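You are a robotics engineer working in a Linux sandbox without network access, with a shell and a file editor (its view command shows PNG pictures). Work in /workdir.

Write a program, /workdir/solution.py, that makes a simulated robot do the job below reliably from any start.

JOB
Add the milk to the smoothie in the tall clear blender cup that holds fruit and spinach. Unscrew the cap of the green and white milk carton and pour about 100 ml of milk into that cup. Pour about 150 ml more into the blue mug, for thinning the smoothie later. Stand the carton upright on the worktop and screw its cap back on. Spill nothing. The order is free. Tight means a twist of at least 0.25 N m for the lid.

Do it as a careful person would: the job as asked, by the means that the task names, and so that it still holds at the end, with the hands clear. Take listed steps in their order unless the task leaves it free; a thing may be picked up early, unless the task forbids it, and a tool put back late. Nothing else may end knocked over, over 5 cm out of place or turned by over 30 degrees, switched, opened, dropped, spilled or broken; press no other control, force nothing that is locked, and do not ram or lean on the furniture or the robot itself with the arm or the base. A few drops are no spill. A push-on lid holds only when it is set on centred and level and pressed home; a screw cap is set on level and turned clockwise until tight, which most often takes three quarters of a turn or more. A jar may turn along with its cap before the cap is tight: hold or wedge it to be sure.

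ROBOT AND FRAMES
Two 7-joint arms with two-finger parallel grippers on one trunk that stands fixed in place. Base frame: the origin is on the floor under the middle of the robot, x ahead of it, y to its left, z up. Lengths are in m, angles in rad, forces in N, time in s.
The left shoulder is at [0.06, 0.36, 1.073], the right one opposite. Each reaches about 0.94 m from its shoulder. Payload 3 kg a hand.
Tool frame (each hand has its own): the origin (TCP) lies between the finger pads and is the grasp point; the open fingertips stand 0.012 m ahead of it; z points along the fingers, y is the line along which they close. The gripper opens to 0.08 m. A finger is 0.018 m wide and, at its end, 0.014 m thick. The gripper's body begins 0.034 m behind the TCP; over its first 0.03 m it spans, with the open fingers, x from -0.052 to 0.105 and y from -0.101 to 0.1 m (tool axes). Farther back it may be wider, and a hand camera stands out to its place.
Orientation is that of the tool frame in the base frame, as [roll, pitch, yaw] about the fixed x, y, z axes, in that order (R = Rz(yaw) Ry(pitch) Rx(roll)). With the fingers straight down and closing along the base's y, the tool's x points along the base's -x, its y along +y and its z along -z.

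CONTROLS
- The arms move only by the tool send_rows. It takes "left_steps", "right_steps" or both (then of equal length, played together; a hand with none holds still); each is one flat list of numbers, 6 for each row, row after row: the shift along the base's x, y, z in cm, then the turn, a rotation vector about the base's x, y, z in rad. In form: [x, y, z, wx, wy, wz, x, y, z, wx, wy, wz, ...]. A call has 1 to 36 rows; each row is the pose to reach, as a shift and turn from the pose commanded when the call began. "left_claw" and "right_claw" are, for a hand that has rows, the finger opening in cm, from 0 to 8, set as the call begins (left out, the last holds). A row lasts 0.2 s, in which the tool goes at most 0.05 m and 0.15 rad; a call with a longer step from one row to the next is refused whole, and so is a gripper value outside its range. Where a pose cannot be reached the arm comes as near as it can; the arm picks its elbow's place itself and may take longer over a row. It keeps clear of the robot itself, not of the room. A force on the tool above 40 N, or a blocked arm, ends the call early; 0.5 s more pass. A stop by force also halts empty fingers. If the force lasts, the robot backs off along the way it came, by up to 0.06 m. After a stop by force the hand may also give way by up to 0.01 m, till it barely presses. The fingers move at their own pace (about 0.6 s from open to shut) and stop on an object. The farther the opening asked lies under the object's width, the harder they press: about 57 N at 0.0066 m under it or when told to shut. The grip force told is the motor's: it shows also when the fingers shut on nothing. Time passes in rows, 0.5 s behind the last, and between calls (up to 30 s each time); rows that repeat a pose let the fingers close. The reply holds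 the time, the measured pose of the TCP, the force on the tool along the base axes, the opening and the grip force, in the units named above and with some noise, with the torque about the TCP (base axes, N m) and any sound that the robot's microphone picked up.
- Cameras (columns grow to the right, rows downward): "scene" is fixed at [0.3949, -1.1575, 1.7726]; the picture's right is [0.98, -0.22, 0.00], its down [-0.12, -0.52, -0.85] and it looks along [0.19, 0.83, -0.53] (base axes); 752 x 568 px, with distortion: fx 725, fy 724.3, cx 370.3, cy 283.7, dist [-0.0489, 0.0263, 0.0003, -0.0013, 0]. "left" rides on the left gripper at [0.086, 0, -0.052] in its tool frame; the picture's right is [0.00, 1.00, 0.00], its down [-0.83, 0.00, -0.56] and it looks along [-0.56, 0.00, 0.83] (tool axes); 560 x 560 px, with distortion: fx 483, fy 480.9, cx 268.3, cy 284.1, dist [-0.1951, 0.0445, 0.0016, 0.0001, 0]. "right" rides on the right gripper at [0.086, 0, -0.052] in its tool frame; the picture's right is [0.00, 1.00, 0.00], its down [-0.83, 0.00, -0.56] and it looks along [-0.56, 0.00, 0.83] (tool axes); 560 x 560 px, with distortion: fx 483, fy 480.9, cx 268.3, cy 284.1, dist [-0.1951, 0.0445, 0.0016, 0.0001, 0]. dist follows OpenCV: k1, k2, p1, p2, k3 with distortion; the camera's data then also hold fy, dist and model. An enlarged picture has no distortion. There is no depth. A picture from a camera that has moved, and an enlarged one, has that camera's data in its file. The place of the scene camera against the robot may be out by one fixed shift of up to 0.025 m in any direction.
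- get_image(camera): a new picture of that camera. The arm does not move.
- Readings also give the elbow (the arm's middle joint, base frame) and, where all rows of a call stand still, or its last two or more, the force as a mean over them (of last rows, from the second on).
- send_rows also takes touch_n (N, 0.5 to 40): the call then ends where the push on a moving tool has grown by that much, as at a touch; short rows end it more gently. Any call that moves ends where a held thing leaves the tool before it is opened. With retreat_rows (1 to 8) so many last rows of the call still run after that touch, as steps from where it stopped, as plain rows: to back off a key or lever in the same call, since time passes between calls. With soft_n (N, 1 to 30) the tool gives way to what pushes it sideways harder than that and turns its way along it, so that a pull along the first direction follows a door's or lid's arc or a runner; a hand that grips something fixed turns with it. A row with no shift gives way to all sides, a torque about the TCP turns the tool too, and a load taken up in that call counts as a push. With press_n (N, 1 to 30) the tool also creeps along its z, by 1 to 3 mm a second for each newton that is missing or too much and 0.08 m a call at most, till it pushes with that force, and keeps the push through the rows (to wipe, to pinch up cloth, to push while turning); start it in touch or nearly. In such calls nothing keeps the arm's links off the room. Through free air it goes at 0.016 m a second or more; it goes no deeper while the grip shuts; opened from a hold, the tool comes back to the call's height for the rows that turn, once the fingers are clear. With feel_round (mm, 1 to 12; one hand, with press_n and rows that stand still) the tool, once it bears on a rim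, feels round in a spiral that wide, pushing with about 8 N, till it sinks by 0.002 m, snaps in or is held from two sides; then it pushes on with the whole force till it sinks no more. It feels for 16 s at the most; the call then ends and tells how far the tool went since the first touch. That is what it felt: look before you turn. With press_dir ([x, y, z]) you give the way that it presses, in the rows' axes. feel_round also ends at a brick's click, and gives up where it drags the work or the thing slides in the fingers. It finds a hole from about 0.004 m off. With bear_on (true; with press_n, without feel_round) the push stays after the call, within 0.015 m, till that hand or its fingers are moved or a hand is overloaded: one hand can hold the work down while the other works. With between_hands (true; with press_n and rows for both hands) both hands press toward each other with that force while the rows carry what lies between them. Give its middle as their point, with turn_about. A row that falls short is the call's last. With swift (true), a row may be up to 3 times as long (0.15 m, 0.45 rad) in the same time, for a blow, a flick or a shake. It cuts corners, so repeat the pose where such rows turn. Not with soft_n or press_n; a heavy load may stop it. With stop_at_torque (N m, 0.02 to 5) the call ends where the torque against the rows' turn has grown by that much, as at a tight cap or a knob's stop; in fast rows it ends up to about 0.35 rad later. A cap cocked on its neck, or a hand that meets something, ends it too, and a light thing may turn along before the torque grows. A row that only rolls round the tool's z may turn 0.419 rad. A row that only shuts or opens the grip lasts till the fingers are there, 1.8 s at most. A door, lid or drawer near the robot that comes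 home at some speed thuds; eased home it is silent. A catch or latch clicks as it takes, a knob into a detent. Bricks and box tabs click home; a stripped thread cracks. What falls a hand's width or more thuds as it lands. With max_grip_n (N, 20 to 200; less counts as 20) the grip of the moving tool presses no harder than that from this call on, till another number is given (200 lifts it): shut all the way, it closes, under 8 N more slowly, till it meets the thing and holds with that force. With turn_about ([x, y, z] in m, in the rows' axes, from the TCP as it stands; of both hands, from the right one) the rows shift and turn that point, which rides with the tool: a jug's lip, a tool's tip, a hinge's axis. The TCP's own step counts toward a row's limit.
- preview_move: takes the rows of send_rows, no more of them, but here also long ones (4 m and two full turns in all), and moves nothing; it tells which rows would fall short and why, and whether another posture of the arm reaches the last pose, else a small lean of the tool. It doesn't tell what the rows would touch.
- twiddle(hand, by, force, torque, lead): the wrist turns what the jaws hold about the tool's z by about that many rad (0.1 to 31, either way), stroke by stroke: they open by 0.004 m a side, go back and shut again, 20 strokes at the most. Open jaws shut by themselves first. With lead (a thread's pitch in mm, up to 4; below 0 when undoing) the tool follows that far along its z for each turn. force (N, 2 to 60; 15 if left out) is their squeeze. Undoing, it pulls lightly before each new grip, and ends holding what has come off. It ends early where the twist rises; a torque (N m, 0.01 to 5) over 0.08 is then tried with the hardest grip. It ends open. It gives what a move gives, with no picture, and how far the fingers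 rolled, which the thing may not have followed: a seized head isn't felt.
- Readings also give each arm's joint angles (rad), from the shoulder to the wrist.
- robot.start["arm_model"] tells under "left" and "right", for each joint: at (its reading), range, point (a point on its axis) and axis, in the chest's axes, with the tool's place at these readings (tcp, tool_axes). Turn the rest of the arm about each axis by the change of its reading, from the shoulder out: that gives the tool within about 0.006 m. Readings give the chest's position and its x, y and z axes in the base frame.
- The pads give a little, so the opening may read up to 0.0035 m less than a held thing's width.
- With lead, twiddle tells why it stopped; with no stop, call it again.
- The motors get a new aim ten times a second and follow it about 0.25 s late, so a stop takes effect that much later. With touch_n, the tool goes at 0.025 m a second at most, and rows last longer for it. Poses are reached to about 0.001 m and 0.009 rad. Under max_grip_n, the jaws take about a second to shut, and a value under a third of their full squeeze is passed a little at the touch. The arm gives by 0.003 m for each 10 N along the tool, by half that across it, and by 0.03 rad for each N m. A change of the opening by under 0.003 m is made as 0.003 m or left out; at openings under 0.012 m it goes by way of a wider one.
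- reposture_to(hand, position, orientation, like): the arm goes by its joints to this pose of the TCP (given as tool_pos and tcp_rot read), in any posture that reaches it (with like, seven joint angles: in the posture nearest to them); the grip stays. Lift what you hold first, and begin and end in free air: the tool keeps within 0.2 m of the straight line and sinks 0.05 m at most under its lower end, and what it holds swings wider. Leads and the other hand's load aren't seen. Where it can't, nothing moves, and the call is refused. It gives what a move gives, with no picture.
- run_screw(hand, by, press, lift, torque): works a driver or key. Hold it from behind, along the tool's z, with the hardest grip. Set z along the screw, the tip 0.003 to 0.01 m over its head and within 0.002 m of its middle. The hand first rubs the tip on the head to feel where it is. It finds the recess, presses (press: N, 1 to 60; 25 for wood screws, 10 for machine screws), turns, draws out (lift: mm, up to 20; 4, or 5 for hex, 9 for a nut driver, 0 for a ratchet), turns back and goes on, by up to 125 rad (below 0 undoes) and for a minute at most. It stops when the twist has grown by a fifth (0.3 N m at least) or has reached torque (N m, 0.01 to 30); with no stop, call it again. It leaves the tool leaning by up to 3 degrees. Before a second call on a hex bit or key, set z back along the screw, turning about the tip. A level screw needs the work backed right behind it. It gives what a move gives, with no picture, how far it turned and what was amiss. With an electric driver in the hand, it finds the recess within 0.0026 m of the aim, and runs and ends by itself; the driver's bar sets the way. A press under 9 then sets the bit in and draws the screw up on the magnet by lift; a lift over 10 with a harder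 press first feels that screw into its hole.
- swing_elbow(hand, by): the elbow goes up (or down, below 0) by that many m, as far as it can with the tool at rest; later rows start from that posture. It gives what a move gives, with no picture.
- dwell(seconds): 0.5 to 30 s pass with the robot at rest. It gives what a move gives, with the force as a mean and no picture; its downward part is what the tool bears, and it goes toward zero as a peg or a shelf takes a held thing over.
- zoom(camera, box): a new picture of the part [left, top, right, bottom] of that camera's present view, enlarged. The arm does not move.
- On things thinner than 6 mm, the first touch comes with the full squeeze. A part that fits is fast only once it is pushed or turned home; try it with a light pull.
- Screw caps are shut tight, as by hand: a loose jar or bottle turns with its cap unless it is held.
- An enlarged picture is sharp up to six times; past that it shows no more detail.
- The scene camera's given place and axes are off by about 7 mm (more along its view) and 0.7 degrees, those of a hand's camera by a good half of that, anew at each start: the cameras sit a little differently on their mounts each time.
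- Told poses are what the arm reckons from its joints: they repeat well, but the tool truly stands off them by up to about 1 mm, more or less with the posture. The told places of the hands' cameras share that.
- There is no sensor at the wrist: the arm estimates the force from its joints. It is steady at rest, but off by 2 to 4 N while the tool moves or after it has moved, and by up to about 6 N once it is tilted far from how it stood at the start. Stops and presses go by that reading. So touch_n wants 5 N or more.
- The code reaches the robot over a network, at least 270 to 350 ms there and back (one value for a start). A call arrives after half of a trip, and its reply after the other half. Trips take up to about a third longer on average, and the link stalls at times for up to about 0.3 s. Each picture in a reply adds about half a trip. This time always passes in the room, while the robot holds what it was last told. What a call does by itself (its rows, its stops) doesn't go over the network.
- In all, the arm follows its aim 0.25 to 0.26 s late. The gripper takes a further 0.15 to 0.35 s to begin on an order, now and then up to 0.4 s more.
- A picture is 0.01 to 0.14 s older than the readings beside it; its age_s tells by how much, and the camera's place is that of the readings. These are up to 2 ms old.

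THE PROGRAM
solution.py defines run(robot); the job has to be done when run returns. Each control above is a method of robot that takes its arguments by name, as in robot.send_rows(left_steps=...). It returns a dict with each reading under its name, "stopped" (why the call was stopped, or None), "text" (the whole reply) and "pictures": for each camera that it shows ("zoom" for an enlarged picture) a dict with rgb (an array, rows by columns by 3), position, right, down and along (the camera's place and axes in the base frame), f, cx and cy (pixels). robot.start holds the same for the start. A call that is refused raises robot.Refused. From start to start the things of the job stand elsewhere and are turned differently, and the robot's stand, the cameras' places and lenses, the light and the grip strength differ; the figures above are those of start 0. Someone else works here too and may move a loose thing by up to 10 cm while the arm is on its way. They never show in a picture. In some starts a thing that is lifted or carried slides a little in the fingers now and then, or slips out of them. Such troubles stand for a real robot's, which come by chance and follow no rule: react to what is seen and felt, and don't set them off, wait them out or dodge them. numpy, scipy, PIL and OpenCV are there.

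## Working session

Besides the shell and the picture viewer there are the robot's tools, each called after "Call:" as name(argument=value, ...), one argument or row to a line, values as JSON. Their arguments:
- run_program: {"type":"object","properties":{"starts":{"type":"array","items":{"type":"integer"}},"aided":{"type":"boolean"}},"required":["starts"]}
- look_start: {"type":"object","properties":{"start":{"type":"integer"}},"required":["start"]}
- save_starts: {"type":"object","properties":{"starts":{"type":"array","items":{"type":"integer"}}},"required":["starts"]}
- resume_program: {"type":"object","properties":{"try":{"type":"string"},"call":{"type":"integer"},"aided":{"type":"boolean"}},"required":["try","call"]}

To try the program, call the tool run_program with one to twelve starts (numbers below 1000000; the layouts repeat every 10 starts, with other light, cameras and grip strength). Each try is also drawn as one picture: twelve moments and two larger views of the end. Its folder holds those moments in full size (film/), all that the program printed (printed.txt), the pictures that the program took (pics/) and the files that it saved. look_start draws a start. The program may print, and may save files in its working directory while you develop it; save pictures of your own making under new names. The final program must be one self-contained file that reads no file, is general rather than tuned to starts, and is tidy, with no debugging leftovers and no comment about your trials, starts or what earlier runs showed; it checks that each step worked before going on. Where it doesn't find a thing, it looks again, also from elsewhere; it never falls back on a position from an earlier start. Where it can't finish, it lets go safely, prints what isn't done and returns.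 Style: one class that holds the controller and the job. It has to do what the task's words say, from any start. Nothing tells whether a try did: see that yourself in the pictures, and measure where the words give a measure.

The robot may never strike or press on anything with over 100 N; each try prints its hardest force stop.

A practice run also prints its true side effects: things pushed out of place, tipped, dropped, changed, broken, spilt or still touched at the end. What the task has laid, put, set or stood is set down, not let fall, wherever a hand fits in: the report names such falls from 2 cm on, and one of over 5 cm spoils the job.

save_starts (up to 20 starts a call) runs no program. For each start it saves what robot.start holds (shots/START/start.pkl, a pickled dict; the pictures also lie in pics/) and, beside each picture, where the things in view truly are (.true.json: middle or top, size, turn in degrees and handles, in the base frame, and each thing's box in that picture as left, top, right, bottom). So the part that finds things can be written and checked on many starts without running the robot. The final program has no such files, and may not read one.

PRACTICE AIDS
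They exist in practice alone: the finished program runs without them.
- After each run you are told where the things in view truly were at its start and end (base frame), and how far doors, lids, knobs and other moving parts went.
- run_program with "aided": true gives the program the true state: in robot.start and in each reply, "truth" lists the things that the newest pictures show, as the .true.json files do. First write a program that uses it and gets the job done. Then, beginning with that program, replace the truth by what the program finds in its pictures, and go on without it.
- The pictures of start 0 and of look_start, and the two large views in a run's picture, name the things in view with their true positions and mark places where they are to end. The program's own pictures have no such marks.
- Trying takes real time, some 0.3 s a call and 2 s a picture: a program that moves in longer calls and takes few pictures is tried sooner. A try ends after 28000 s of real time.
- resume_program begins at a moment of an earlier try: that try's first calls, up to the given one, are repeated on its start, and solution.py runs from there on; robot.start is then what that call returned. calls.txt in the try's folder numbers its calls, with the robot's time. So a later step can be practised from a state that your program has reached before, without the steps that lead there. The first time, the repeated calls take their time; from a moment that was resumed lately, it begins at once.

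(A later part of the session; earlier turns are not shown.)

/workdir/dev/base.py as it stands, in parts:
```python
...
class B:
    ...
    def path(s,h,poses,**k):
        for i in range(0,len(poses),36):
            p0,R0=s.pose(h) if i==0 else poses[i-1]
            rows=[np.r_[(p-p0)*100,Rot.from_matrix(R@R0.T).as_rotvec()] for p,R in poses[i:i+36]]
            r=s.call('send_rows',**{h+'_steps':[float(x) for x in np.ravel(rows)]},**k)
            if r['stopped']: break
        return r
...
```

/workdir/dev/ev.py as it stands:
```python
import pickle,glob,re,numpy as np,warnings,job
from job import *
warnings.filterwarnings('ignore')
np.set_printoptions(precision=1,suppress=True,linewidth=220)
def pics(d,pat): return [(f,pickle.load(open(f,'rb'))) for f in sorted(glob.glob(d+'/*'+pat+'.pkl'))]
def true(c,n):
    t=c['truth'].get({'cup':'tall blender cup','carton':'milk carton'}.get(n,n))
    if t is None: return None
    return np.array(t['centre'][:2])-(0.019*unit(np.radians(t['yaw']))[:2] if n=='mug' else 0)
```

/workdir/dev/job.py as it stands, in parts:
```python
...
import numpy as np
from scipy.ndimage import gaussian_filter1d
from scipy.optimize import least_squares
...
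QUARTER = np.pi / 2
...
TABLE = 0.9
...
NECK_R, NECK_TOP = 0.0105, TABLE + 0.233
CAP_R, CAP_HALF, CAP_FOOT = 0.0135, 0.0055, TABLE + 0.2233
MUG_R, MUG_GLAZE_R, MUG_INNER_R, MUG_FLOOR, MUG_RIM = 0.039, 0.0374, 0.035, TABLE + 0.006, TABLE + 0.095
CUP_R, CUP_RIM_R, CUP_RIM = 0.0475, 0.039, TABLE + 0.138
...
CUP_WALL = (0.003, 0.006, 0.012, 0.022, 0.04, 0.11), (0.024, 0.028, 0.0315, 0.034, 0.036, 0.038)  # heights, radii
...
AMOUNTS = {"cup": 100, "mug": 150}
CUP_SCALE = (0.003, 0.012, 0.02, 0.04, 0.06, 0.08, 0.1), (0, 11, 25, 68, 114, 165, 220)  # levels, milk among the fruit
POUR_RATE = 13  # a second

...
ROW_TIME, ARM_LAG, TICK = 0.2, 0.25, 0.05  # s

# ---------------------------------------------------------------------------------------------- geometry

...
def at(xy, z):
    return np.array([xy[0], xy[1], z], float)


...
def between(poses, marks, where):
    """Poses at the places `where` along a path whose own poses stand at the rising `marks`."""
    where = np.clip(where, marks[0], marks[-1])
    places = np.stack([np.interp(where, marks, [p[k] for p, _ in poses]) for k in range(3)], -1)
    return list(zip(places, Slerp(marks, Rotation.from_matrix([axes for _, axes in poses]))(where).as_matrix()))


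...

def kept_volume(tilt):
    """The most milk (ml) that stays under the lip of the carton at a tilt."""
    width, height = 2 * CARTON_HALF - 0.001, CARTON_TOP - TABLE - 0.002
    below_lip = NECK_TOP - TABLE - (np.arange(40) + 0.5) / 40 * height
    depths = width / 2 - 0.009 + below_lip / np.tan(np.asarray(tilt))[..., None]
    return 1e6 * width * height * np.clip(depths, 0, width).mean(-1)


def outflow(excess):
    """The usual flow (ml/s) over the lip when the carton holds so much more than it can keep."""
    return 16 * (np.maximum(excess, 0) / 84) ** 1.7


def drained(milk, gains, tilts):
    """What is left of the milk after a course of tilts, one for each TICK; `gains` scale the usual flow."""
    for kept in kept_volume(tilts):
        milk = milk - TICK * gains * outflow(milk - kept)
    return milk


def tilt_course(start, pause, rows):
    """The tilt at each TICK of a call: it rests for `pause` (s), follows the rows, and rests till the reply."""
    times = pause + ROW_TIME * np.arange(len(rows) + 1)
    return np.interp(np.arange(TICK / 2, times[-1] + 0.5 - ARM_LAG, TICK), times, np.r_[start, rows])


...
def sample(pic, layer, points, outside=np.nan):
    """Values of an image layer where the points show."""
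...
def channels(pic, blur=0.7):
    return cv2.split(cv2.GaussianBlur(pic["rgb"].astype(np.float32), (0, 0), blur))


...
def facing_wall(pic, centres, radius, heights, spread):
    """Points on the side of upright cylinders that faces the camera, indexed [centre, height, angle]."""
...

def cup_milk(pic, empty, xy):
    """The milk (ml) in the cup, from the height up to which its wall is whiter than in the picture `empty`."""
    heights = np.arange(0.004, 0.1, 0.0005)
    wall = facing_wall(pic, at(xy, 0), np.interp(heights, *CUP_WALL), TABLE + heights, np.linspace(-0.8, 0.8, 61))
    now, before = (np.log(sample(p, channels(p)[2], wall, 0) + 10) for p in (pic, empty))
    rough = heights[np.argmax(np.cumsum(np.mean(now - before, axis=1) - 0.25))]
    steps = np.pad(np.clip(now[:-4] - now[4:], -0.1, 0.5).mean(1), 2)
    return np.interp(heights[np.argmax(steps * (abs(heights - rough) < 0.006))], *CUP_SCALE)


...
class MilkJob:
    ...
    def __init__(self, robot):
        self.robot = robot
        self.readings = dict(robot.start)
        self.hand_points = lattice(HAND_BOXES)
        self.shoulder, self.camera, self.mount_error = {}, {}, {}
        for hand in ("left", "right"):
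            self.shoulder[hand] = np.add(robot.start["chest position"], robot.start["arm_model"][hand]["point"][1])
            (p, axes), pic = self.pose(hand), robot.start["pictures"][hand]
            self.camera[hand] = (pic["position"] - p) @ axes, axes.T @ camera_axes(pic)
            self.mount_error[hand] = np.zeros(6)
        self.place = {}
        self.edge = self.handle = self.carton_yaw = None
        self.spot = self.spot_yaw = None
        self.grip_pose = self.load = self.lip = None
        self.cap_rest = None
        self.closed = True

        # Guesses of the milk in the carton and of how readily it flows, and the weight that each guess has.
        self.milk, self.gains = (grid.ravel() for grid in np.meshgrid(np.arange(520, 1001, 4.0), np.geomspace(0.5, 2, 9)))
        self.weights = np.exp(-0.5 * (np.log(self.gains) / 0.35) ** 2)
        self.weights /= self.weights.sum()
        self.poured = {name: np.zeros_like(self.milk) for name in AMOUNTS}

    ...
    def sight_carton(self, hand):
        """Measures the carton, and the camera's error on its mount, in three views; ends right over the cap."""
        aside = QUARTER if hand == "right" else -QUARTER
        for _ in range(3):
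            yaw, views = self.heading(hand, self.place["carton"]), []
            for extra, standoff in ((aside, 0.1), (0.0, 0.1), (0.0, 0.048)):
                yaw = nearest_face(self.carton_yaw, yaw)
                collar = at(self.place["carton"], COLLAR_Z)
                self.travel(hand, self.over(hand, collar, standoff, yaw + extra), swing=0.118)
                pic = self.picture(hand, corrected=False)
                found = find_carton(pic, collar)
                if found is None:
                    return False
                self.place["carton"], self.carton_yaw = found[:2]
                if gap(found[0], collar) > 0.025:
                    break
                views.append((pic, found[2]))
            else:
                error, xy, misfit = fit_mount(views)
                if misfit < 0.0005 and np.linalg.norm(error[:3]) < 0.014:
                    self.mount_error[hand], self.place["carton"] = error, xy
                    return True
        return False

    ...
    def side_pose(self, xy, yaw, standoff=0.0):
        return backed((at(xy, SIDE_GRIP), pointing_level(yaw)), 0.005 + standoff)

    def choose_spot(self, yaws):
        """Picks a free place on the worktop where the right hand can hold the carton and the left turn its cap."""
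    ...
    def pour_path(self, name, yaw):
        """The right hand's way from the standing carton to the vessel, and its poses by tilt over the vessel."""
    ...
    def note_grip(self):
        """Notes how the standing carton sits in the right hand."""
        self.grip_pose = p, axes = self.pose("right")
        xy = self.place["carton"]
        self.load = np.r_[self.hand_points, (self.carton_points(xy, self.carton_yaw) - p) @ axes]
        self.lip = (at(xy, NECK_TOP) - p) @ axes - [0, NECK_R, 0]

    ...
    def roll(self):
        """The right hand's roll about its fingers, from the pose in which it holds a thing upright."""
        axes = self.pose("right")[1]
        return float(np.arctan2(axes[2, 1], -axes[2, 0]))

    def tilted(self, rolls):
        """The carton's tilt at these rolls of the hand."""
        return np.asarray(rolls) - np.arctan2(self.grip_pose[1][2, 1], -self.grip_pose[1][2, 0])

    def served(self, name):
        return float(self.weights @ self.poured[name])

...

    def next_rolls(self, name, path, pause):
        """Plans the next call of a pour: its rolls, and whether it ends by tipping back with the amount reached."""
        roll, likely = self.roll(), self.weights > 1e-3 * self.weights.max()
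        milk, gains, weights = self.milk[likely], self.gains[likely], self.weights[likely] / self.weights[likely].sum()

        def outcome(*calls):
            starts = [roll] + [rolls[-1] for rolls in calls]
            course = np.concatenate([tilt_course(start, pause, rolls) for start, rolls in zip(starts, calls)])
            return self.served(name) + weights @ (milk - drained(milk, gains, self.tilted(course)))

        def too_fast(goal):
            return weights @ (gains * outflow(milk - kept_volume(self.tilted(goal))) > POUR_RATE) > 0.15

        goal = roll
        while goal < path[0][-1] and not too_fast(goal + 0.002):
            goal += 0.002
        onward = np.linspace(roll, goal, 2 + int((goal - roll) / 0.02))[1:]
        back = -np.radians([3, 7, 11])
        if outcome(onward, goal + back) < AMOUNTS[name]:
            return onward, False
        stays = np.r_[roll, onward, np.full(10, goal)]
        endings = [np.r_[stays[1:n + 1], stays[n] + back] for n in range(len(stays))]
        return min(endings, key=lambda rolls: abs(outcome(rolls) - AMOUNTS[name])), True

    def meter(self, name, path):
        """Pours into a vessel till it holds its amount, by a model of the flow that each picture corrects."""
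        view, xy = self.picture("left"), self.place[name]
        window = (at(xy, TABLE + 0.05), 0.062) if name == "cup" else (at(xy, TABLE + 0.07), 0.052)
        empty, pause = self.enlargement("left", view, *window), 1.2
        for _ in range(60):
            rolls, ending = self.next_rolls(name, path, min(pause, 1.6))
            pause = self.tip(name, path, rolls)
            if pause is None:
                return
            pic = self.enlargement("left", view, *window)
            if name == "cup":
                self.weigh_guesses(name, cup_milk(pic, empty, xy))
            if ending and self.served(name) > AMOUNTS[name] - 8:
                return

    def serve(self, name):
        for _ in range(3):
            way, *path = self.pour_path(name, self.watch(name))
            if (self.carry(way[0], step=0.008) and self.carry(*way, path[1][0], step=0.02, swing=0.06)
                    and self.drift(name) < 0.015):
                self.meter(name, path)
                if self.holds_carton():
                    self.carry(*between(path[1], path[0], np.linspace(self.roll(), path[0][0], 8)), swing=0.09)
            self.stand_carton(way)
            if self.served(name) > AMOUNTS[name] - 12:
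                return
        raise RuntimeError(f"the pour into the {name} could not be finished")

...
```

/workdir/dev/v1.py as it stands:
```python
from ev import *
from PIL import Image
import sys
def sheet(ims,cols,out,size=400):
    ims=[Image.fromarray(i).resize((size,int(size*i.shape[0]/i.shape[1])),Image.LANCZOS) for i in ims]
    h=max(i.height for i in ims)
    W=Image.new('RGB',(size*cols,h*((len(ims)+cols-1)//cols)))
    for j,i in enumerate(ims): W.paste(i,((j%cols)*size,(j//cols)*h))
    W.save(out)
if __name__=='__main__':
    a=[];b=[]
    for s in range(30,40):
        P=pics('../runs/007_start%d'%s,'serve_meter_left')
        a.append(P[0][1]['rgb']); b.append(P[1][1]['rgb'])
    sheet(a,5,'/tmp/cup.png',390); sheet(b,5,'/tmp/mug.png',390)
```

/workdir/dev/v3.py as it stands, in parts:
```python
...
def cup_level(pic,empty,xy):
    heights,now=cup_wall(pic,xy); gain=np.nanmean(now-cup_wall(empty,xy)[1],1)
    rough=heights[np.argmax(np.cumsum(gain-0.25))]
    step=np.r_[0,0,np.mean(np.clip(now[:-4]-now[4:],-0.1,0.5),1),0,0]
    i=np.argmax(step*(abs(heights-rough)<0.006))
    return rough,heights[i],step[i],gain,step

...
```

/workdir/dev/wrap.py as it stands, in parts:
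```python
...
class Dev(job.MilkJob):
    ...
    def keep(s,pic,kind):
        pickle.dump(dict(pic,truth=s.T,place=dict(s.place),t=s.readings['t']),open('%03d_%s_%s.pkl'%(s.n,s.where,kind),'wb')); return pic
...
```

View /tmp/a.png

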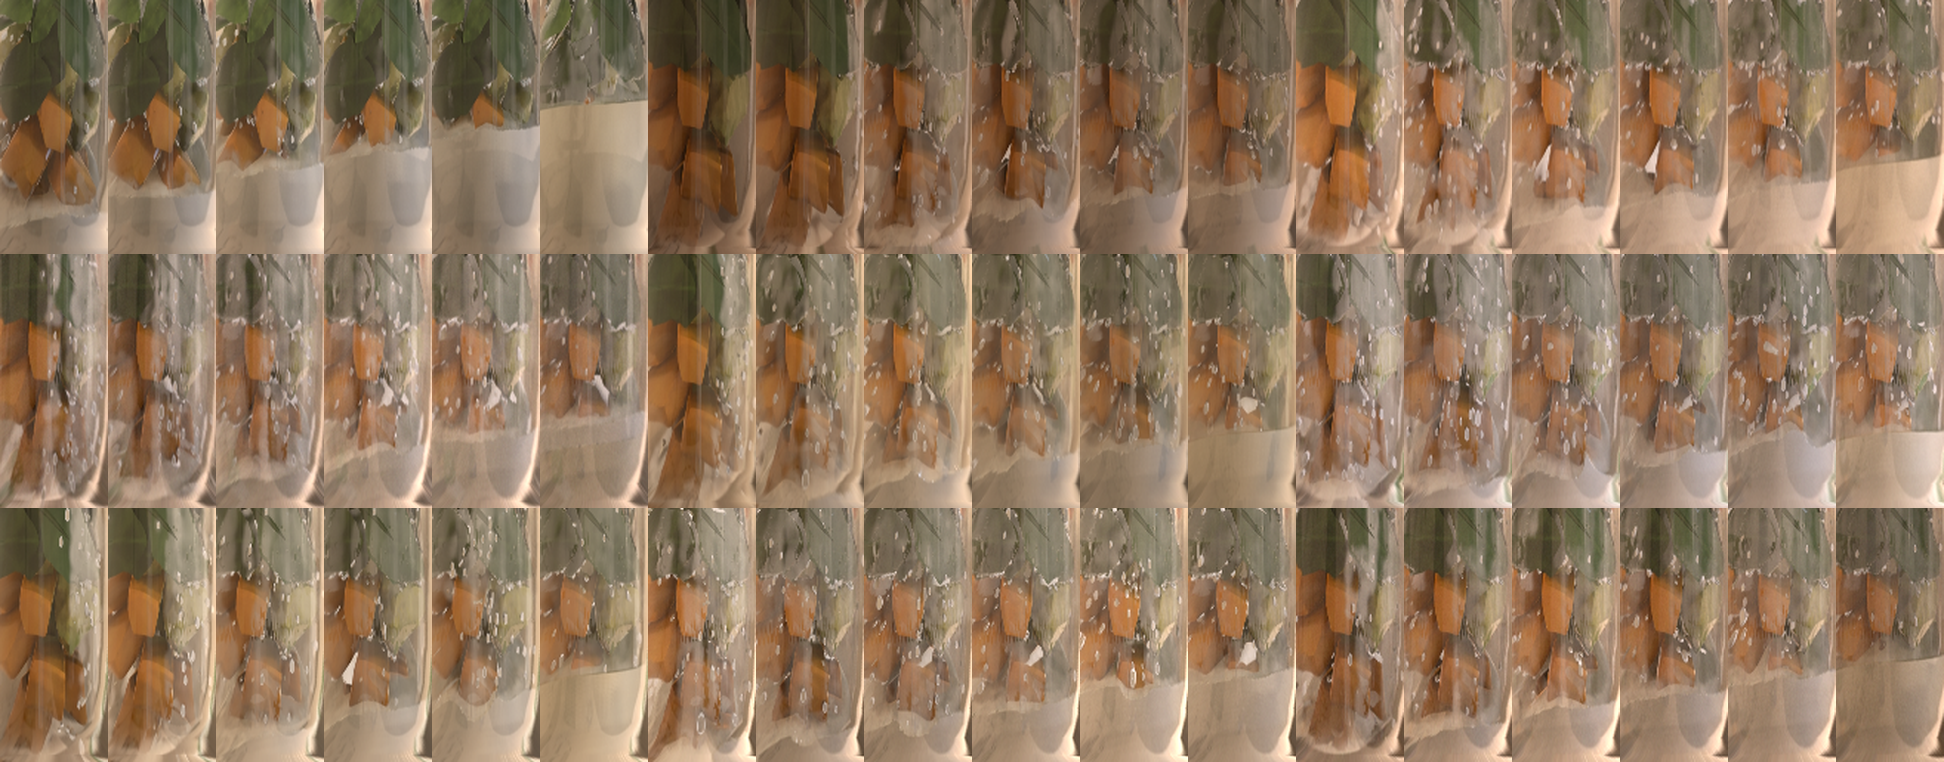

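```bash
cd /workdir/dev && python3 - <<'E'
s=open('job.py').read()
def rep(a,b,c=1):
    global s
    assert s.count(a)>=1,a
    s=s.replace(a,b)
def cut(a,b,new):
    global s
    i=s.index(a); j=s.index(b,i); s=s[:i]+new+s[j:]
rep('from scipy.ndimage import gaussian_filter1d','from scipy.ndimage import gaussian_filter1d, uniform_filter1d')
rep('MUG_R, MUG_GLAZE_R, MUG_INNER_R, MUG_FLOOR, MUG_RIM = 0.039, 0.0374, 0.035, TABLE + 0.006, TABLE + 0.095','MUG_R, MUG_GLAZE_R, MUG_INNER_R, MUG_RIM = 0.039, 0.0374, 0.035, TABLE + 0.095')
cut('CUP_SCALE =','POUR_RATE','''SCALES = {"cup": ((0.012, 0.035, 0.045), (15, 59, 80)),  # the levels that show well, and the milk at each
          "mug": ((0.012, 0.07), (15, 236))}
''')
cut('def kept_volume','def drained','''def kept_volume(tilt):
    """The most milk (ml) that stays under the lip of the carton at a tilt."""
    width, height, bore = 0.0657, 0.216, 0.009
    below_lip = NECK_TOP - TABLE - (np.arange(40) + 0.5) / 40 * height
    depths = (width - bore) / 2 + below_lip / np.tan(np.asarray(tilt))[..., None]
    return 1e6 * width * height * np.clip(depths, 0, width).mean(-1)


def outflow(excess):
    """The usual flow (ml/s) over the lip when the carton holds so much more than it can keep."""
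    return 15.6 * (np.maximum(excess, 0) / 84) ** 1.24


''')
cut('def cup_milk','# -------','''def cup_level(pic, xy):
    """The milk's height in the cup: how far up the near wall has one hue, with no fruit or leaf showing."""
    heights = np.arange(0.004, 0.09, 0.0005)
    wall = facing_wall(pic, at(xy, 0), np.interp(heights, *CUP_WALL), TABLE + heights, np.linspace(-0.89, 0.67, 57))
    r, g = (sample(pic, layer, wall, 0) + 5 for layer in channels(pic)[:2])
    hue = cv2.GaussianBlur(np.log(r / g), (0, 0), 1.0)
    coloured = np.percentile(abs(hue - np.percentile(hue[2:14], 30)), 88, axis=1)
    return heights[np.argmin(np.cumsum(np.clip(coloured - 0.07, -0.03, 0.03)))]


def mug_level(pic, xy):
    """The milk's height in the mug, from the step in brightness on the far wall; None if that is unclear."""
    heights = np.arange(0.002, 0.08, 0.0004)
    wall = facing_wall(pic, at(xy, 0), MUG_INNER_R, TABLE + heights, np.pi + np.linspace(-0.7, 0.7, 57))
    rays = pic["position"] - wall
    at_rim = wall + rays * (MUG_RIM - wall[..., 2:]) / rays[..., 2:]
    light = sample(pic, np.log(channels(pic, 1.0)[2] + 10), wall)
    light[np.linalg.norm(at_rim[..., :2] - xy, axis=-1) > MUG_INNER_R - 0.002] = np.nan
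    steps = np.clip(np.nan_to_num(light[:-6] - light[6:]), -0.1, 0.15).mean(1)
    steps = np.pad(steps - uniform_filter1d(steps, 31), 3)
    level = heights[np.argmax(steps)]
    return level if steps.max() > 0.05 or level < 0.009 else None


''')
cut('        # Guesses of the milk in the carton','    # -------','''        self.served = dict.fromkeys(AMOUNTS, 0.0)
        self.milk = self.gains = self.poured = self.weights = None

''')
cut('    def tilted(','    def next_rolls','''    def start_guesses(self, name):
        """Lays out weighted guesses of the milk in the carton and of how readily it flows, for a new pour."""
        usual, spread = (740, 150) if self.milk is None else (self.weights @ self.milk, 15)
        grids = np.meshgrid(np.arange(max(usual - 240, 100), usual + 241, 3.0), np.geomspace(0.75, 1.33, 5))
        self.milk, self.gains = (grid.ravel() for grid in grids)
        self.poured = np.full_like(self.milk, self.served[name])
        self.weights = np.exp(-0.5 * (np.log(self.gains) / 0.12) ** 2)
        self.reweigh(name, (self.milk - usual) / spread)

    def reweigh(self, name, misses):
        """Lowers the weight of each guess by its miss (in standard deviations), allowing for stray readings."""
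        self.weights = self.weights * (1 + misses ** 2 / 6) ** -3.5
        self.weights /= self.weights.sum()
        self.served[name] = float(self.weights @ self.poured)

    def tip(self, name, path, rolls):
        """Rolls the carton over a vessel and books what flows out; returns the pause before the rows, or None."""
        start, then = self.roll(), self.readings["t"]
        ran = self.send("right", between(path[1], path[0], rolls))
        pause = max(0.0, self.readings["t"] - then - 0.5 + ARM_LAG - ROW_TIME * len(rolls))
        rolls = rolls + (self.roll() - rolls[-1]) * np.arange(1, len(rolls) + 1) / len(rolls)
        left = drained(self.milk, self.gains, tilt_course(start, pause, rolls))
        self.milk, self.poured = left, self.poured + self.milk - left
        self.served[name] = float(self.weights @ self.poured)
        return pause if ran and self.holds_carton() else None

    def read_level(self, name, pic):
        """Favours the guesses that agree with the level of the milk in a picture of a vessel."""
        level = (cup_level if name == "cup" else mug_level)(pic, self.place[name])
        if level is not None:
            levels, amounts = SCALES[name]
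            seen = np.interp(level, levels, amounts)
            self.reweigh(name, (np.clip(self.poured, amounts[0], amounts[-1]) - seen) / (4 + 0.04 * seen))

''')
rep('self.served(name) + weights @ (milk - drained(milk, gains, self.tilted(course)))','self.served[name] + weights @ (milk - drained(milk, gains, course))')
rep('kept_volume(self.tilted(goal))','kept_volume(goal)')
cut('        empty, pause =','    def serve(','''        self.start_guesses(name)
        pause = 1.2
        for _ in range(60):
            rolls, ending = self.next_rolls(name, path, min(pause, 1.6))
            pause = self.tip(name, path, rolls)
            if pause is None:
                return
            self.read_level(name, self.enlargement("left", view, *window))
            if ending and self.served[name] > AMOUNTS[name] - 8:
                return

''')
rep('self.served(name) > AMOUNTS[name] - 12','self.served[name] > AMOUNTS[name] - 12')
rep('np.linalg.norm(error[:3]) < 0.014','np.linalg.norm(error[:3]) < 0.02')
open('job.py','w').write(s)
E
cat > simmeter.py <<'E'
# offline check of the pour controller against a plant with other parameters
from fake import *
import sys
class Sim(MilkJob):
    def setup(s,V,g,p,lag=0.25,bias=1.0):
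        s.V,s.g,s.p,s.lag,s.bias=V,g,p,lag,bias; s.hist=[(0,0)]; s.cur=s.pr=s.grip_pose; s.readings['t']=0; s.out=0; s.maxq=0; s.trace=[]
    def pose(s,h): return s.pr
    def holds_carton(s): return True
    def adv(s,tilts):
        for k in kept_volume(tilts):
            q=s.g*15.6*(max(s.V-k,0)/84)**s.p; s.V-=q*TICK; s.out+=q*TICK; s.maxq=max(s.maxq,q); s.hist.append((s.hist[-1][0]+TICK,s.out))
    def send(s,h,poses):
        r=[np.arctan2(a[2,1],-a[2,0]) for _,a in poses]; pause=1.1+0.3*np.random.rand(); s.adv(tilt_course(s.roll(),pause,np.array(r)))
        s.pr=poses[-1]; s.readings['t']+=pause+0.25+0.2*len(r); s.trace.append('%.1f:%.0f'%(np.degrees(r[-1]),s.out)); return True
    def picture(s,h): return None
    def enlargement(s,*a): return None
def run(V,g,p):
    j=setup(9); j.__class__=Sim; j.choose_spot([QUARTER]); j.place['carton']=j.spot; j.carton_yaw=j.spot_yaw; j.pr=j.side_pose(j.spot,j.spot_yaw); j.note_grip(); j.setup(V,g,p)
    seen=lambda: np.interp(j.hist[-1][0]+0.27-j.lag,*zip(*j.hist))+np.random.randn()*3
    job.cup_level=lambda *a: 0.035+(seen()-59)/2000; job.mug_level=lambda *a: 0.0079+seen()/3800
    o=''
    for n in('cup','mug'):
        way,*path=j.pour_path(n,1.43); j.pr=path[1][0]; j.out=0; j.trace=[]; t0=time.process_time(); j.meter(n,path); o+=' | %s %.0f (%.0f) maxq %.0f n %d cpu %.2f'%(n,j.out,j.served[n],j.maxq,len(j.trace),(time.process_time()-t0)/len(j.trace))
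        if len(sys.argv)>1: o+='\n'+' '.join(j.trace)+'\n'
    print(V,g,p,o)
if __name__=='__main__':
    for V in(520,630,740,850,950):
        for g,p in((1,1.24),(0.75,1.4),(1.3,1.1)): run(V,g,p)
E
python3 simmeter.py
```

```text
520 1 1.24  | cup 96 (100) maxq 10 n 20 cpu 0.00 | mug 152 (150) maxq 10 n 12 cpu 0.00
520 0.75 1.4  | cup 97 (99) maxq 9 n 21 cpu 0.00 | mug 150 (149) maxq 10 n 12 cpu 0.00
520 1.3 1.1  | cup 103 (102) maxq 11 n 20 cpu 0.00 | mug 150 (151) maxq 11 n 12 cpu 0.00
630 1 1.24  | cup 98 (100) maxq 10 n 15 cpu 0.00 | mug 150 (150) maxq 10 n 11 cpu 0.00
630 0.75 1.4  | cup 100 (100) maxq 10 n 16 cpu 0.00 | mug 153 (151) maxq 10 n 12 cpu 0.00
630 1.3 1.1  | cup 97 (100) maxq 10 n 15 cpu 0.00 | mug 150 (149) maxq 10 n 12 cpu 0.00
740 1 1.24  | cup 99 (99) maxq 12 n 11 cpu 0.00 | mug 150 (150) maxq 12 n 12 cpu 0.00
740 0.75 1.4  | cup 102 (101) maxq 10 n 11 cpu 0.00 | mug 151 (152) maxq 10 n 12 cpu 0.00
740 1.3 1.1  | cup 100 (102) maxq 11 n 10 cpu 0.00 | mug 151 (150) maxq 11 n 12 cpu 0.00
850 1 1.24  | cup 96 (98) maxq 13 n 7 cpu 0.00 | mug 149 (149) maxq 13 n 12 cpu 0.00
850 0.75 1.4  | cup 103 (100) maxq 13 n 7 cpu 0.00 | mug 152 (152) maxq 13 n 12 cpu 0.00
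850 1.3 1.1  | cup 95 (101) maxq 16 n 6 cpu 0.00 | mug 149 (150) maxq 16 n 12 cpu 0.00
950 1 1.24  | cup 97 (99) maxq 20 n 3 cpu 0.00 | mug 148 (150) maxq 20 n 11 cpu 0.00
950 0.75 1.4  | cup 99 (99) maxq 17 n 4 cpu 0.00 | mug 151 (151) maxq 17 n 11 cpu 0.00
950 1.3 1.1  | cup 107 (100) maxq 22 n 2 cpu 0.01 | mug 149 (151) maxq 22 n 11 cpu 0.00
```

```bash
cd /workdir/dev && ls ../runs/008_start45/*.pkl | tail -8; ls ../runs/008_start45/film; grep -n "left the tool" ../runs/008_start45/log.txt | cut -c1-700; python3 - <<'E'
from v1 import *
P=pics('../runs/008_start45','_left')
ims=[]
for f,p in P[-5:]:
    print(f,p['truth'].get('lid',{}).get('centre'))
    ims.append(p['rgb'])
fs=sorted(glob.glob('../runs/008_start45/film/*'))
ims.append(np.array(Image.open(fs[-1]).convert('RGB')))
sheet(ims,3,'/tmp/a.png',560)
E
```

```text
../runs/008_start45/059_serve_meter_zoom.pkl
../runs/008_start45/061_serve_meter_zoom.pkl
../runs/008_start45/063_serve_meter_zoom.pkl
../runs/008_start45/065_serve_meter_zoom.pkl
../runs/008_start45/067_serve_meter_zoom.pkl
../runs/008_start45/069_serve_meter_zoom.pkl
../runs/008_start45/071_serve_meter_zoom.pkl
../runs/008_start45/073_serve_meter_zoom.pkl
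00_0s.png
01_11s.png
02_16s.png
03_32s.png
04_50s.png
05_62s.png
06_68s.png
07_107s.png
08_122s.png
09_135s.png
10_143s.png
11_158s.png
115:77 t 157.5 (8) hover/move_watcher/travel send_rows left [0.7009, 0.1682, 1.1894] [-3.048, 0.452, 2.265] F[0.7, 0.5, 1.0] T[0.05, -0.03, 0.04] w0.0 g40.5 q[0.07, 0.16, 0.15, 1.67, 0.38, 1.04, -0.83] {'stopped': 'stopped in row 10 (left hand): the held thing left the tool; the commanded pose is now the measured one', "left joints allow a turn about the tool's z of": [2.793, -2.793], 'heard': 'thud', 'stopped in row 10 (left hand)': 'the held thing left the tool; the commanded pose is now the measured one'} | milk[0.564, 0.001, 1.017] y-180.0 t0 lid[0.718, -0.052, 0.909] y-107.0 t167 mug[0.566, 0.334, 0.947] y157.0 t0 tall[0.856, 0.048, 0.969] y-75.0 t0
137:RuntimeError: the left hand was stopped on its way: stopped in row 10 (left hand): the held thing left the tool; the commanded pose is now the measured one
../runs/008_start45/040_go_held_cap_left.pkl [0.569, 0.002, 1.187]
../runs/008_start45/043_watch_measure_vessel_left.pkl [0.71, 0.109, 1.213]
../runs/008_start45/046_watch_drift_left.pkl [0.811, 0.225, 1.092]
../runs/008_start45/049_serve_drift_left.pkl [0.811, 0.225, 1.092]
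../runs/008_start45/050_serve_meter_left.pkl [0.811, 0.225, 1.092]
```

View /tmp/a.png

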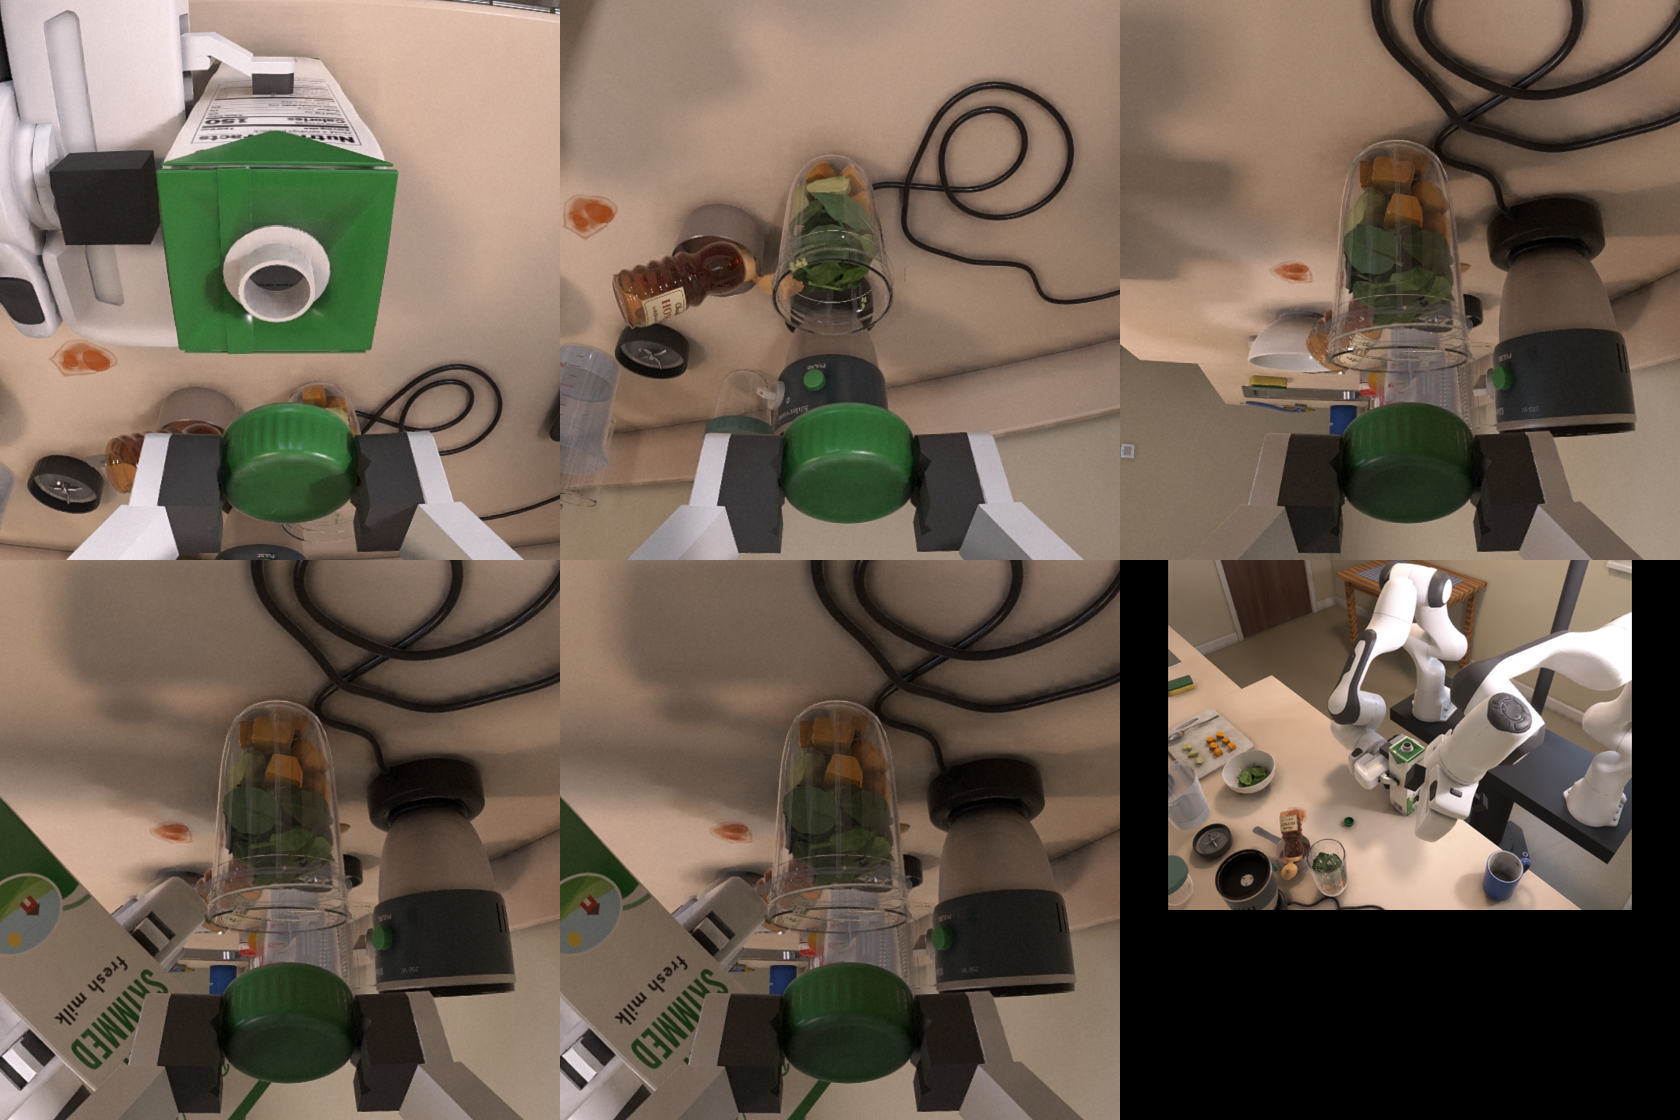

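```bash
cd /workdir/dev && grep -h "^tq" ../runs/008_start4[19]/printed.txt | cut -c1-260; grep -h "twiddle" ../runs/008_start4[0-4]/log.txt | sed 's/.*{/{/; s/|.*//' | cut -c1-330 | head -12; grep -h "held_cap" ../runs/008_start4*/log.txt | grep "##" | cut -c1-70
```

```text
tq 0.15 4.52 the twist at the wrist rose to the torque asked for None -107.0 [1.126, 1.137]
tq 0.25 0.035 the twist at the wrist rose to the torque asked for None -112.0 [1.126, 1.137]
tq 0.45 0.035 the twist at the wrist rose to the torque asked for None -119.0 [1.126, 1.137]
tq 0.45 0.017 the twist at the wrist rose to the torque asked for None -119.0 [1.126, 1.137]
tq 0.7 0.035 the twist at the wrist rose to the torque asked for None -119.0 [1.126, 1.137]
tq 1.0 2.845 it turns too hard, or the strokes slip, at about 0.93 N m None -119.0 [1.126, 1.137]
tq 0.15 4.084 the twist at the wrist rose to the torque asked for None -18.0 [1.126, 1.137]
tq 0.25 0.035 the twist at the wrist rose to the torque asked for None -25.0 [1.126, 1.137]
tq 0.45 0.035 the twist at the wrist rose to the torque asked for None -31.0 [1.126, 1.137]
tq 0.45 0.035 the twist at the wrist rose to the torque asked for None -30.0 [1.126, 1.137]
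tq 0.7 0.035 the twist at the wrist rose to the torque asked for None -31.0 [1.126, 1.137]
tq 1.0 4.677 it turns too hard, or the strokes slip, at about 0.82 N m None -31.0 [1.126, 1.139]
tq 0.15 4.102 the twist at the wrist rose to the torque asked for None 74.0 [1.127, 1.138]
tq 0.25 0.035 the twist at the wrist rose to the torque asked for None 68.0 [1.126, 1.138]
tq 0.45 0.035 the twist at the wrist rose to the torque asked for None 61.0 [1.126, 1.138]
tq 0.45 0.035 the twist at the wrist rose to the torque asked for None 61.0 [1.126, 1.138]
tq 0.7 0.559 the twist at the wrist rose to the torque asked for None 61.0 [1.126, 1.138]
tq 1.0 2.67 it turns too hard, or the strokes slip, at about 0.80 N m None 61.0 [1.126, 1.137]
tq 0.15 5.411 the twist at the wrist rose to the torque asked for None 151.0 [1.126, 1.137]
tq 0.25 0.035 the twist at the wrist rose to the torque asked for None 146.0 [1.126, 1.137]
tq 0.45 0.035 the twist at the wrist rose to the torque asked for None 141.0 [1.126, 1.137]
tq 0.45 0.035 the twist at the wrist rose to the torque asked for None 140.0 [1.126, 1.137]
tq 0.7 0.035 the twist at the wrist rose to the torque asked for None 141.0 [1.126, 1.137]
tq 1.0 0.122 the twist at the wrist rose to the torque asked for None 140.0 [1.126, 1.137]
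{'stopped': 'it has come off its thread and is still held', 'fingers rolled': -7.33, 'strokes': 3} 
{'stopped': 'the twist at the wrist rose to the torque asked for', 'fingers rolled': 6.318, 'strokes': 4} 
{'stopped': 'it has come off its thread and is still held', 'fingers rolled': -7.33, 'strokes': 3} 
{'stopped': 'the twist at the wrist rose to the torque asked for', 'fingers rolled': 4.52, 'strokes': 4} 
{'stopped': 'the twist at the wrist rose to the torque asked for', 'fingers rolled': 0.035, 'strokes': 2} 
{'stopped': 'the twist at the wrist rose to the torque asked for', 'fingers rolled': 0.035, 'strokes': 2} 
{'stopped': 'the twist at the wrist rose to the torque asked for', 'fingers rolled': 0.017, 'strokes': 2} 
{'stopped': 'the twist at the wrist rose to the torque asked for', 'fingers rolled': 0.035, 'strokes': 2} 
{'stopped': 'it turns too hard, or the strokes slip, at about 0.93 N m', 'fingers rolled': 2.845, 'strokes': 4} 
{'stopped': 'it has come off its thread and is still held', 'fingers rolled': -7.33, 'strokes': 3} 
{'stopped': 'the twist at the wrist rose to the torque asked for', 'fingers rolled': 4.084, 'strokes': 4} 
{'stopped': 'the twist at the wrist rose to the torque asked for', 'fingers rolled': 0.035, 'strokes': 2} 
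   ## held_cap[] -> [-0.004 -0.     0.011 -0.03 ] {'mug': [0.624, 0.23
   ## held_cap[] -> [-0.005 -0.001  0.011 -0.027] {'mug': [0.6227, 0.2
   ## held_cap[] -> [-0.004  0.001  0.014 -0.037] {'mug': [0.666, 0.25
   ## held_cap[] -> [-0.004  0.001  0.015 -0.055] {'mug': [0.6627, 0.2
   ## held_cap[] -> [-0.003  0.001  0.011 -0.025] {'mug': [0.6627, 0.2
   ## held_cap[] -> [-0.004  0.001  0.013 -0.05 ] {'mug': [0.6627, 0.2
   ## held_cap[] -> [-0.002  0.     0.013 -0.058] {'mug': [0.558, 0.42
   ## held_cap[] -> [-0.002 -0.     0.013 -0.067] {'mug': [0.5584, 0.4
   ## held_cap[] -> [-0.005  0.     0.014 -0.031] {'mug': [0.588, 0.06
   ## held_cap[] -> [-0.004  0.     0.015 -0.037] {'mug': [0.5865, 0.0
   ## held_cap[] -> [-0.001 -0.     0.012 -0.015] {'mug': [0.666, -0.0
   ## held_cap[] -> [-0.001 -0.     0.012 -0.015] {'mug': [0.6652, -0.
   ## held_cap[] -> [-0.001  0.001  0.011 -0.048] {'mug': [0.582, 0.33
   ## held_cap[] -> [-0.002 -0.001  0.011 -0.03 ] {'mug': [0.618, 0.28
   ## held_cap[] -> [-0.001 -0.     0.011 -0.032] {'mug': [0.6196, 0.2
   ## held_cap[] -> [-0.002  0.     0.013 -0.041] {'mug': [0.534, 0.31
   ## held_cap[] -> [-0.002  0.001  0.013 -0.037] {'mug': [0.5294, 0.3
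   ## held_cap[] -> [-0.002 -0.001  0.012 -0.022] {'mug': [0.624, 0.29
   ## held_cap[] -> [-0.003 -0.001  0.013 -0.063] {'mug': [0.6194, 0.2
```

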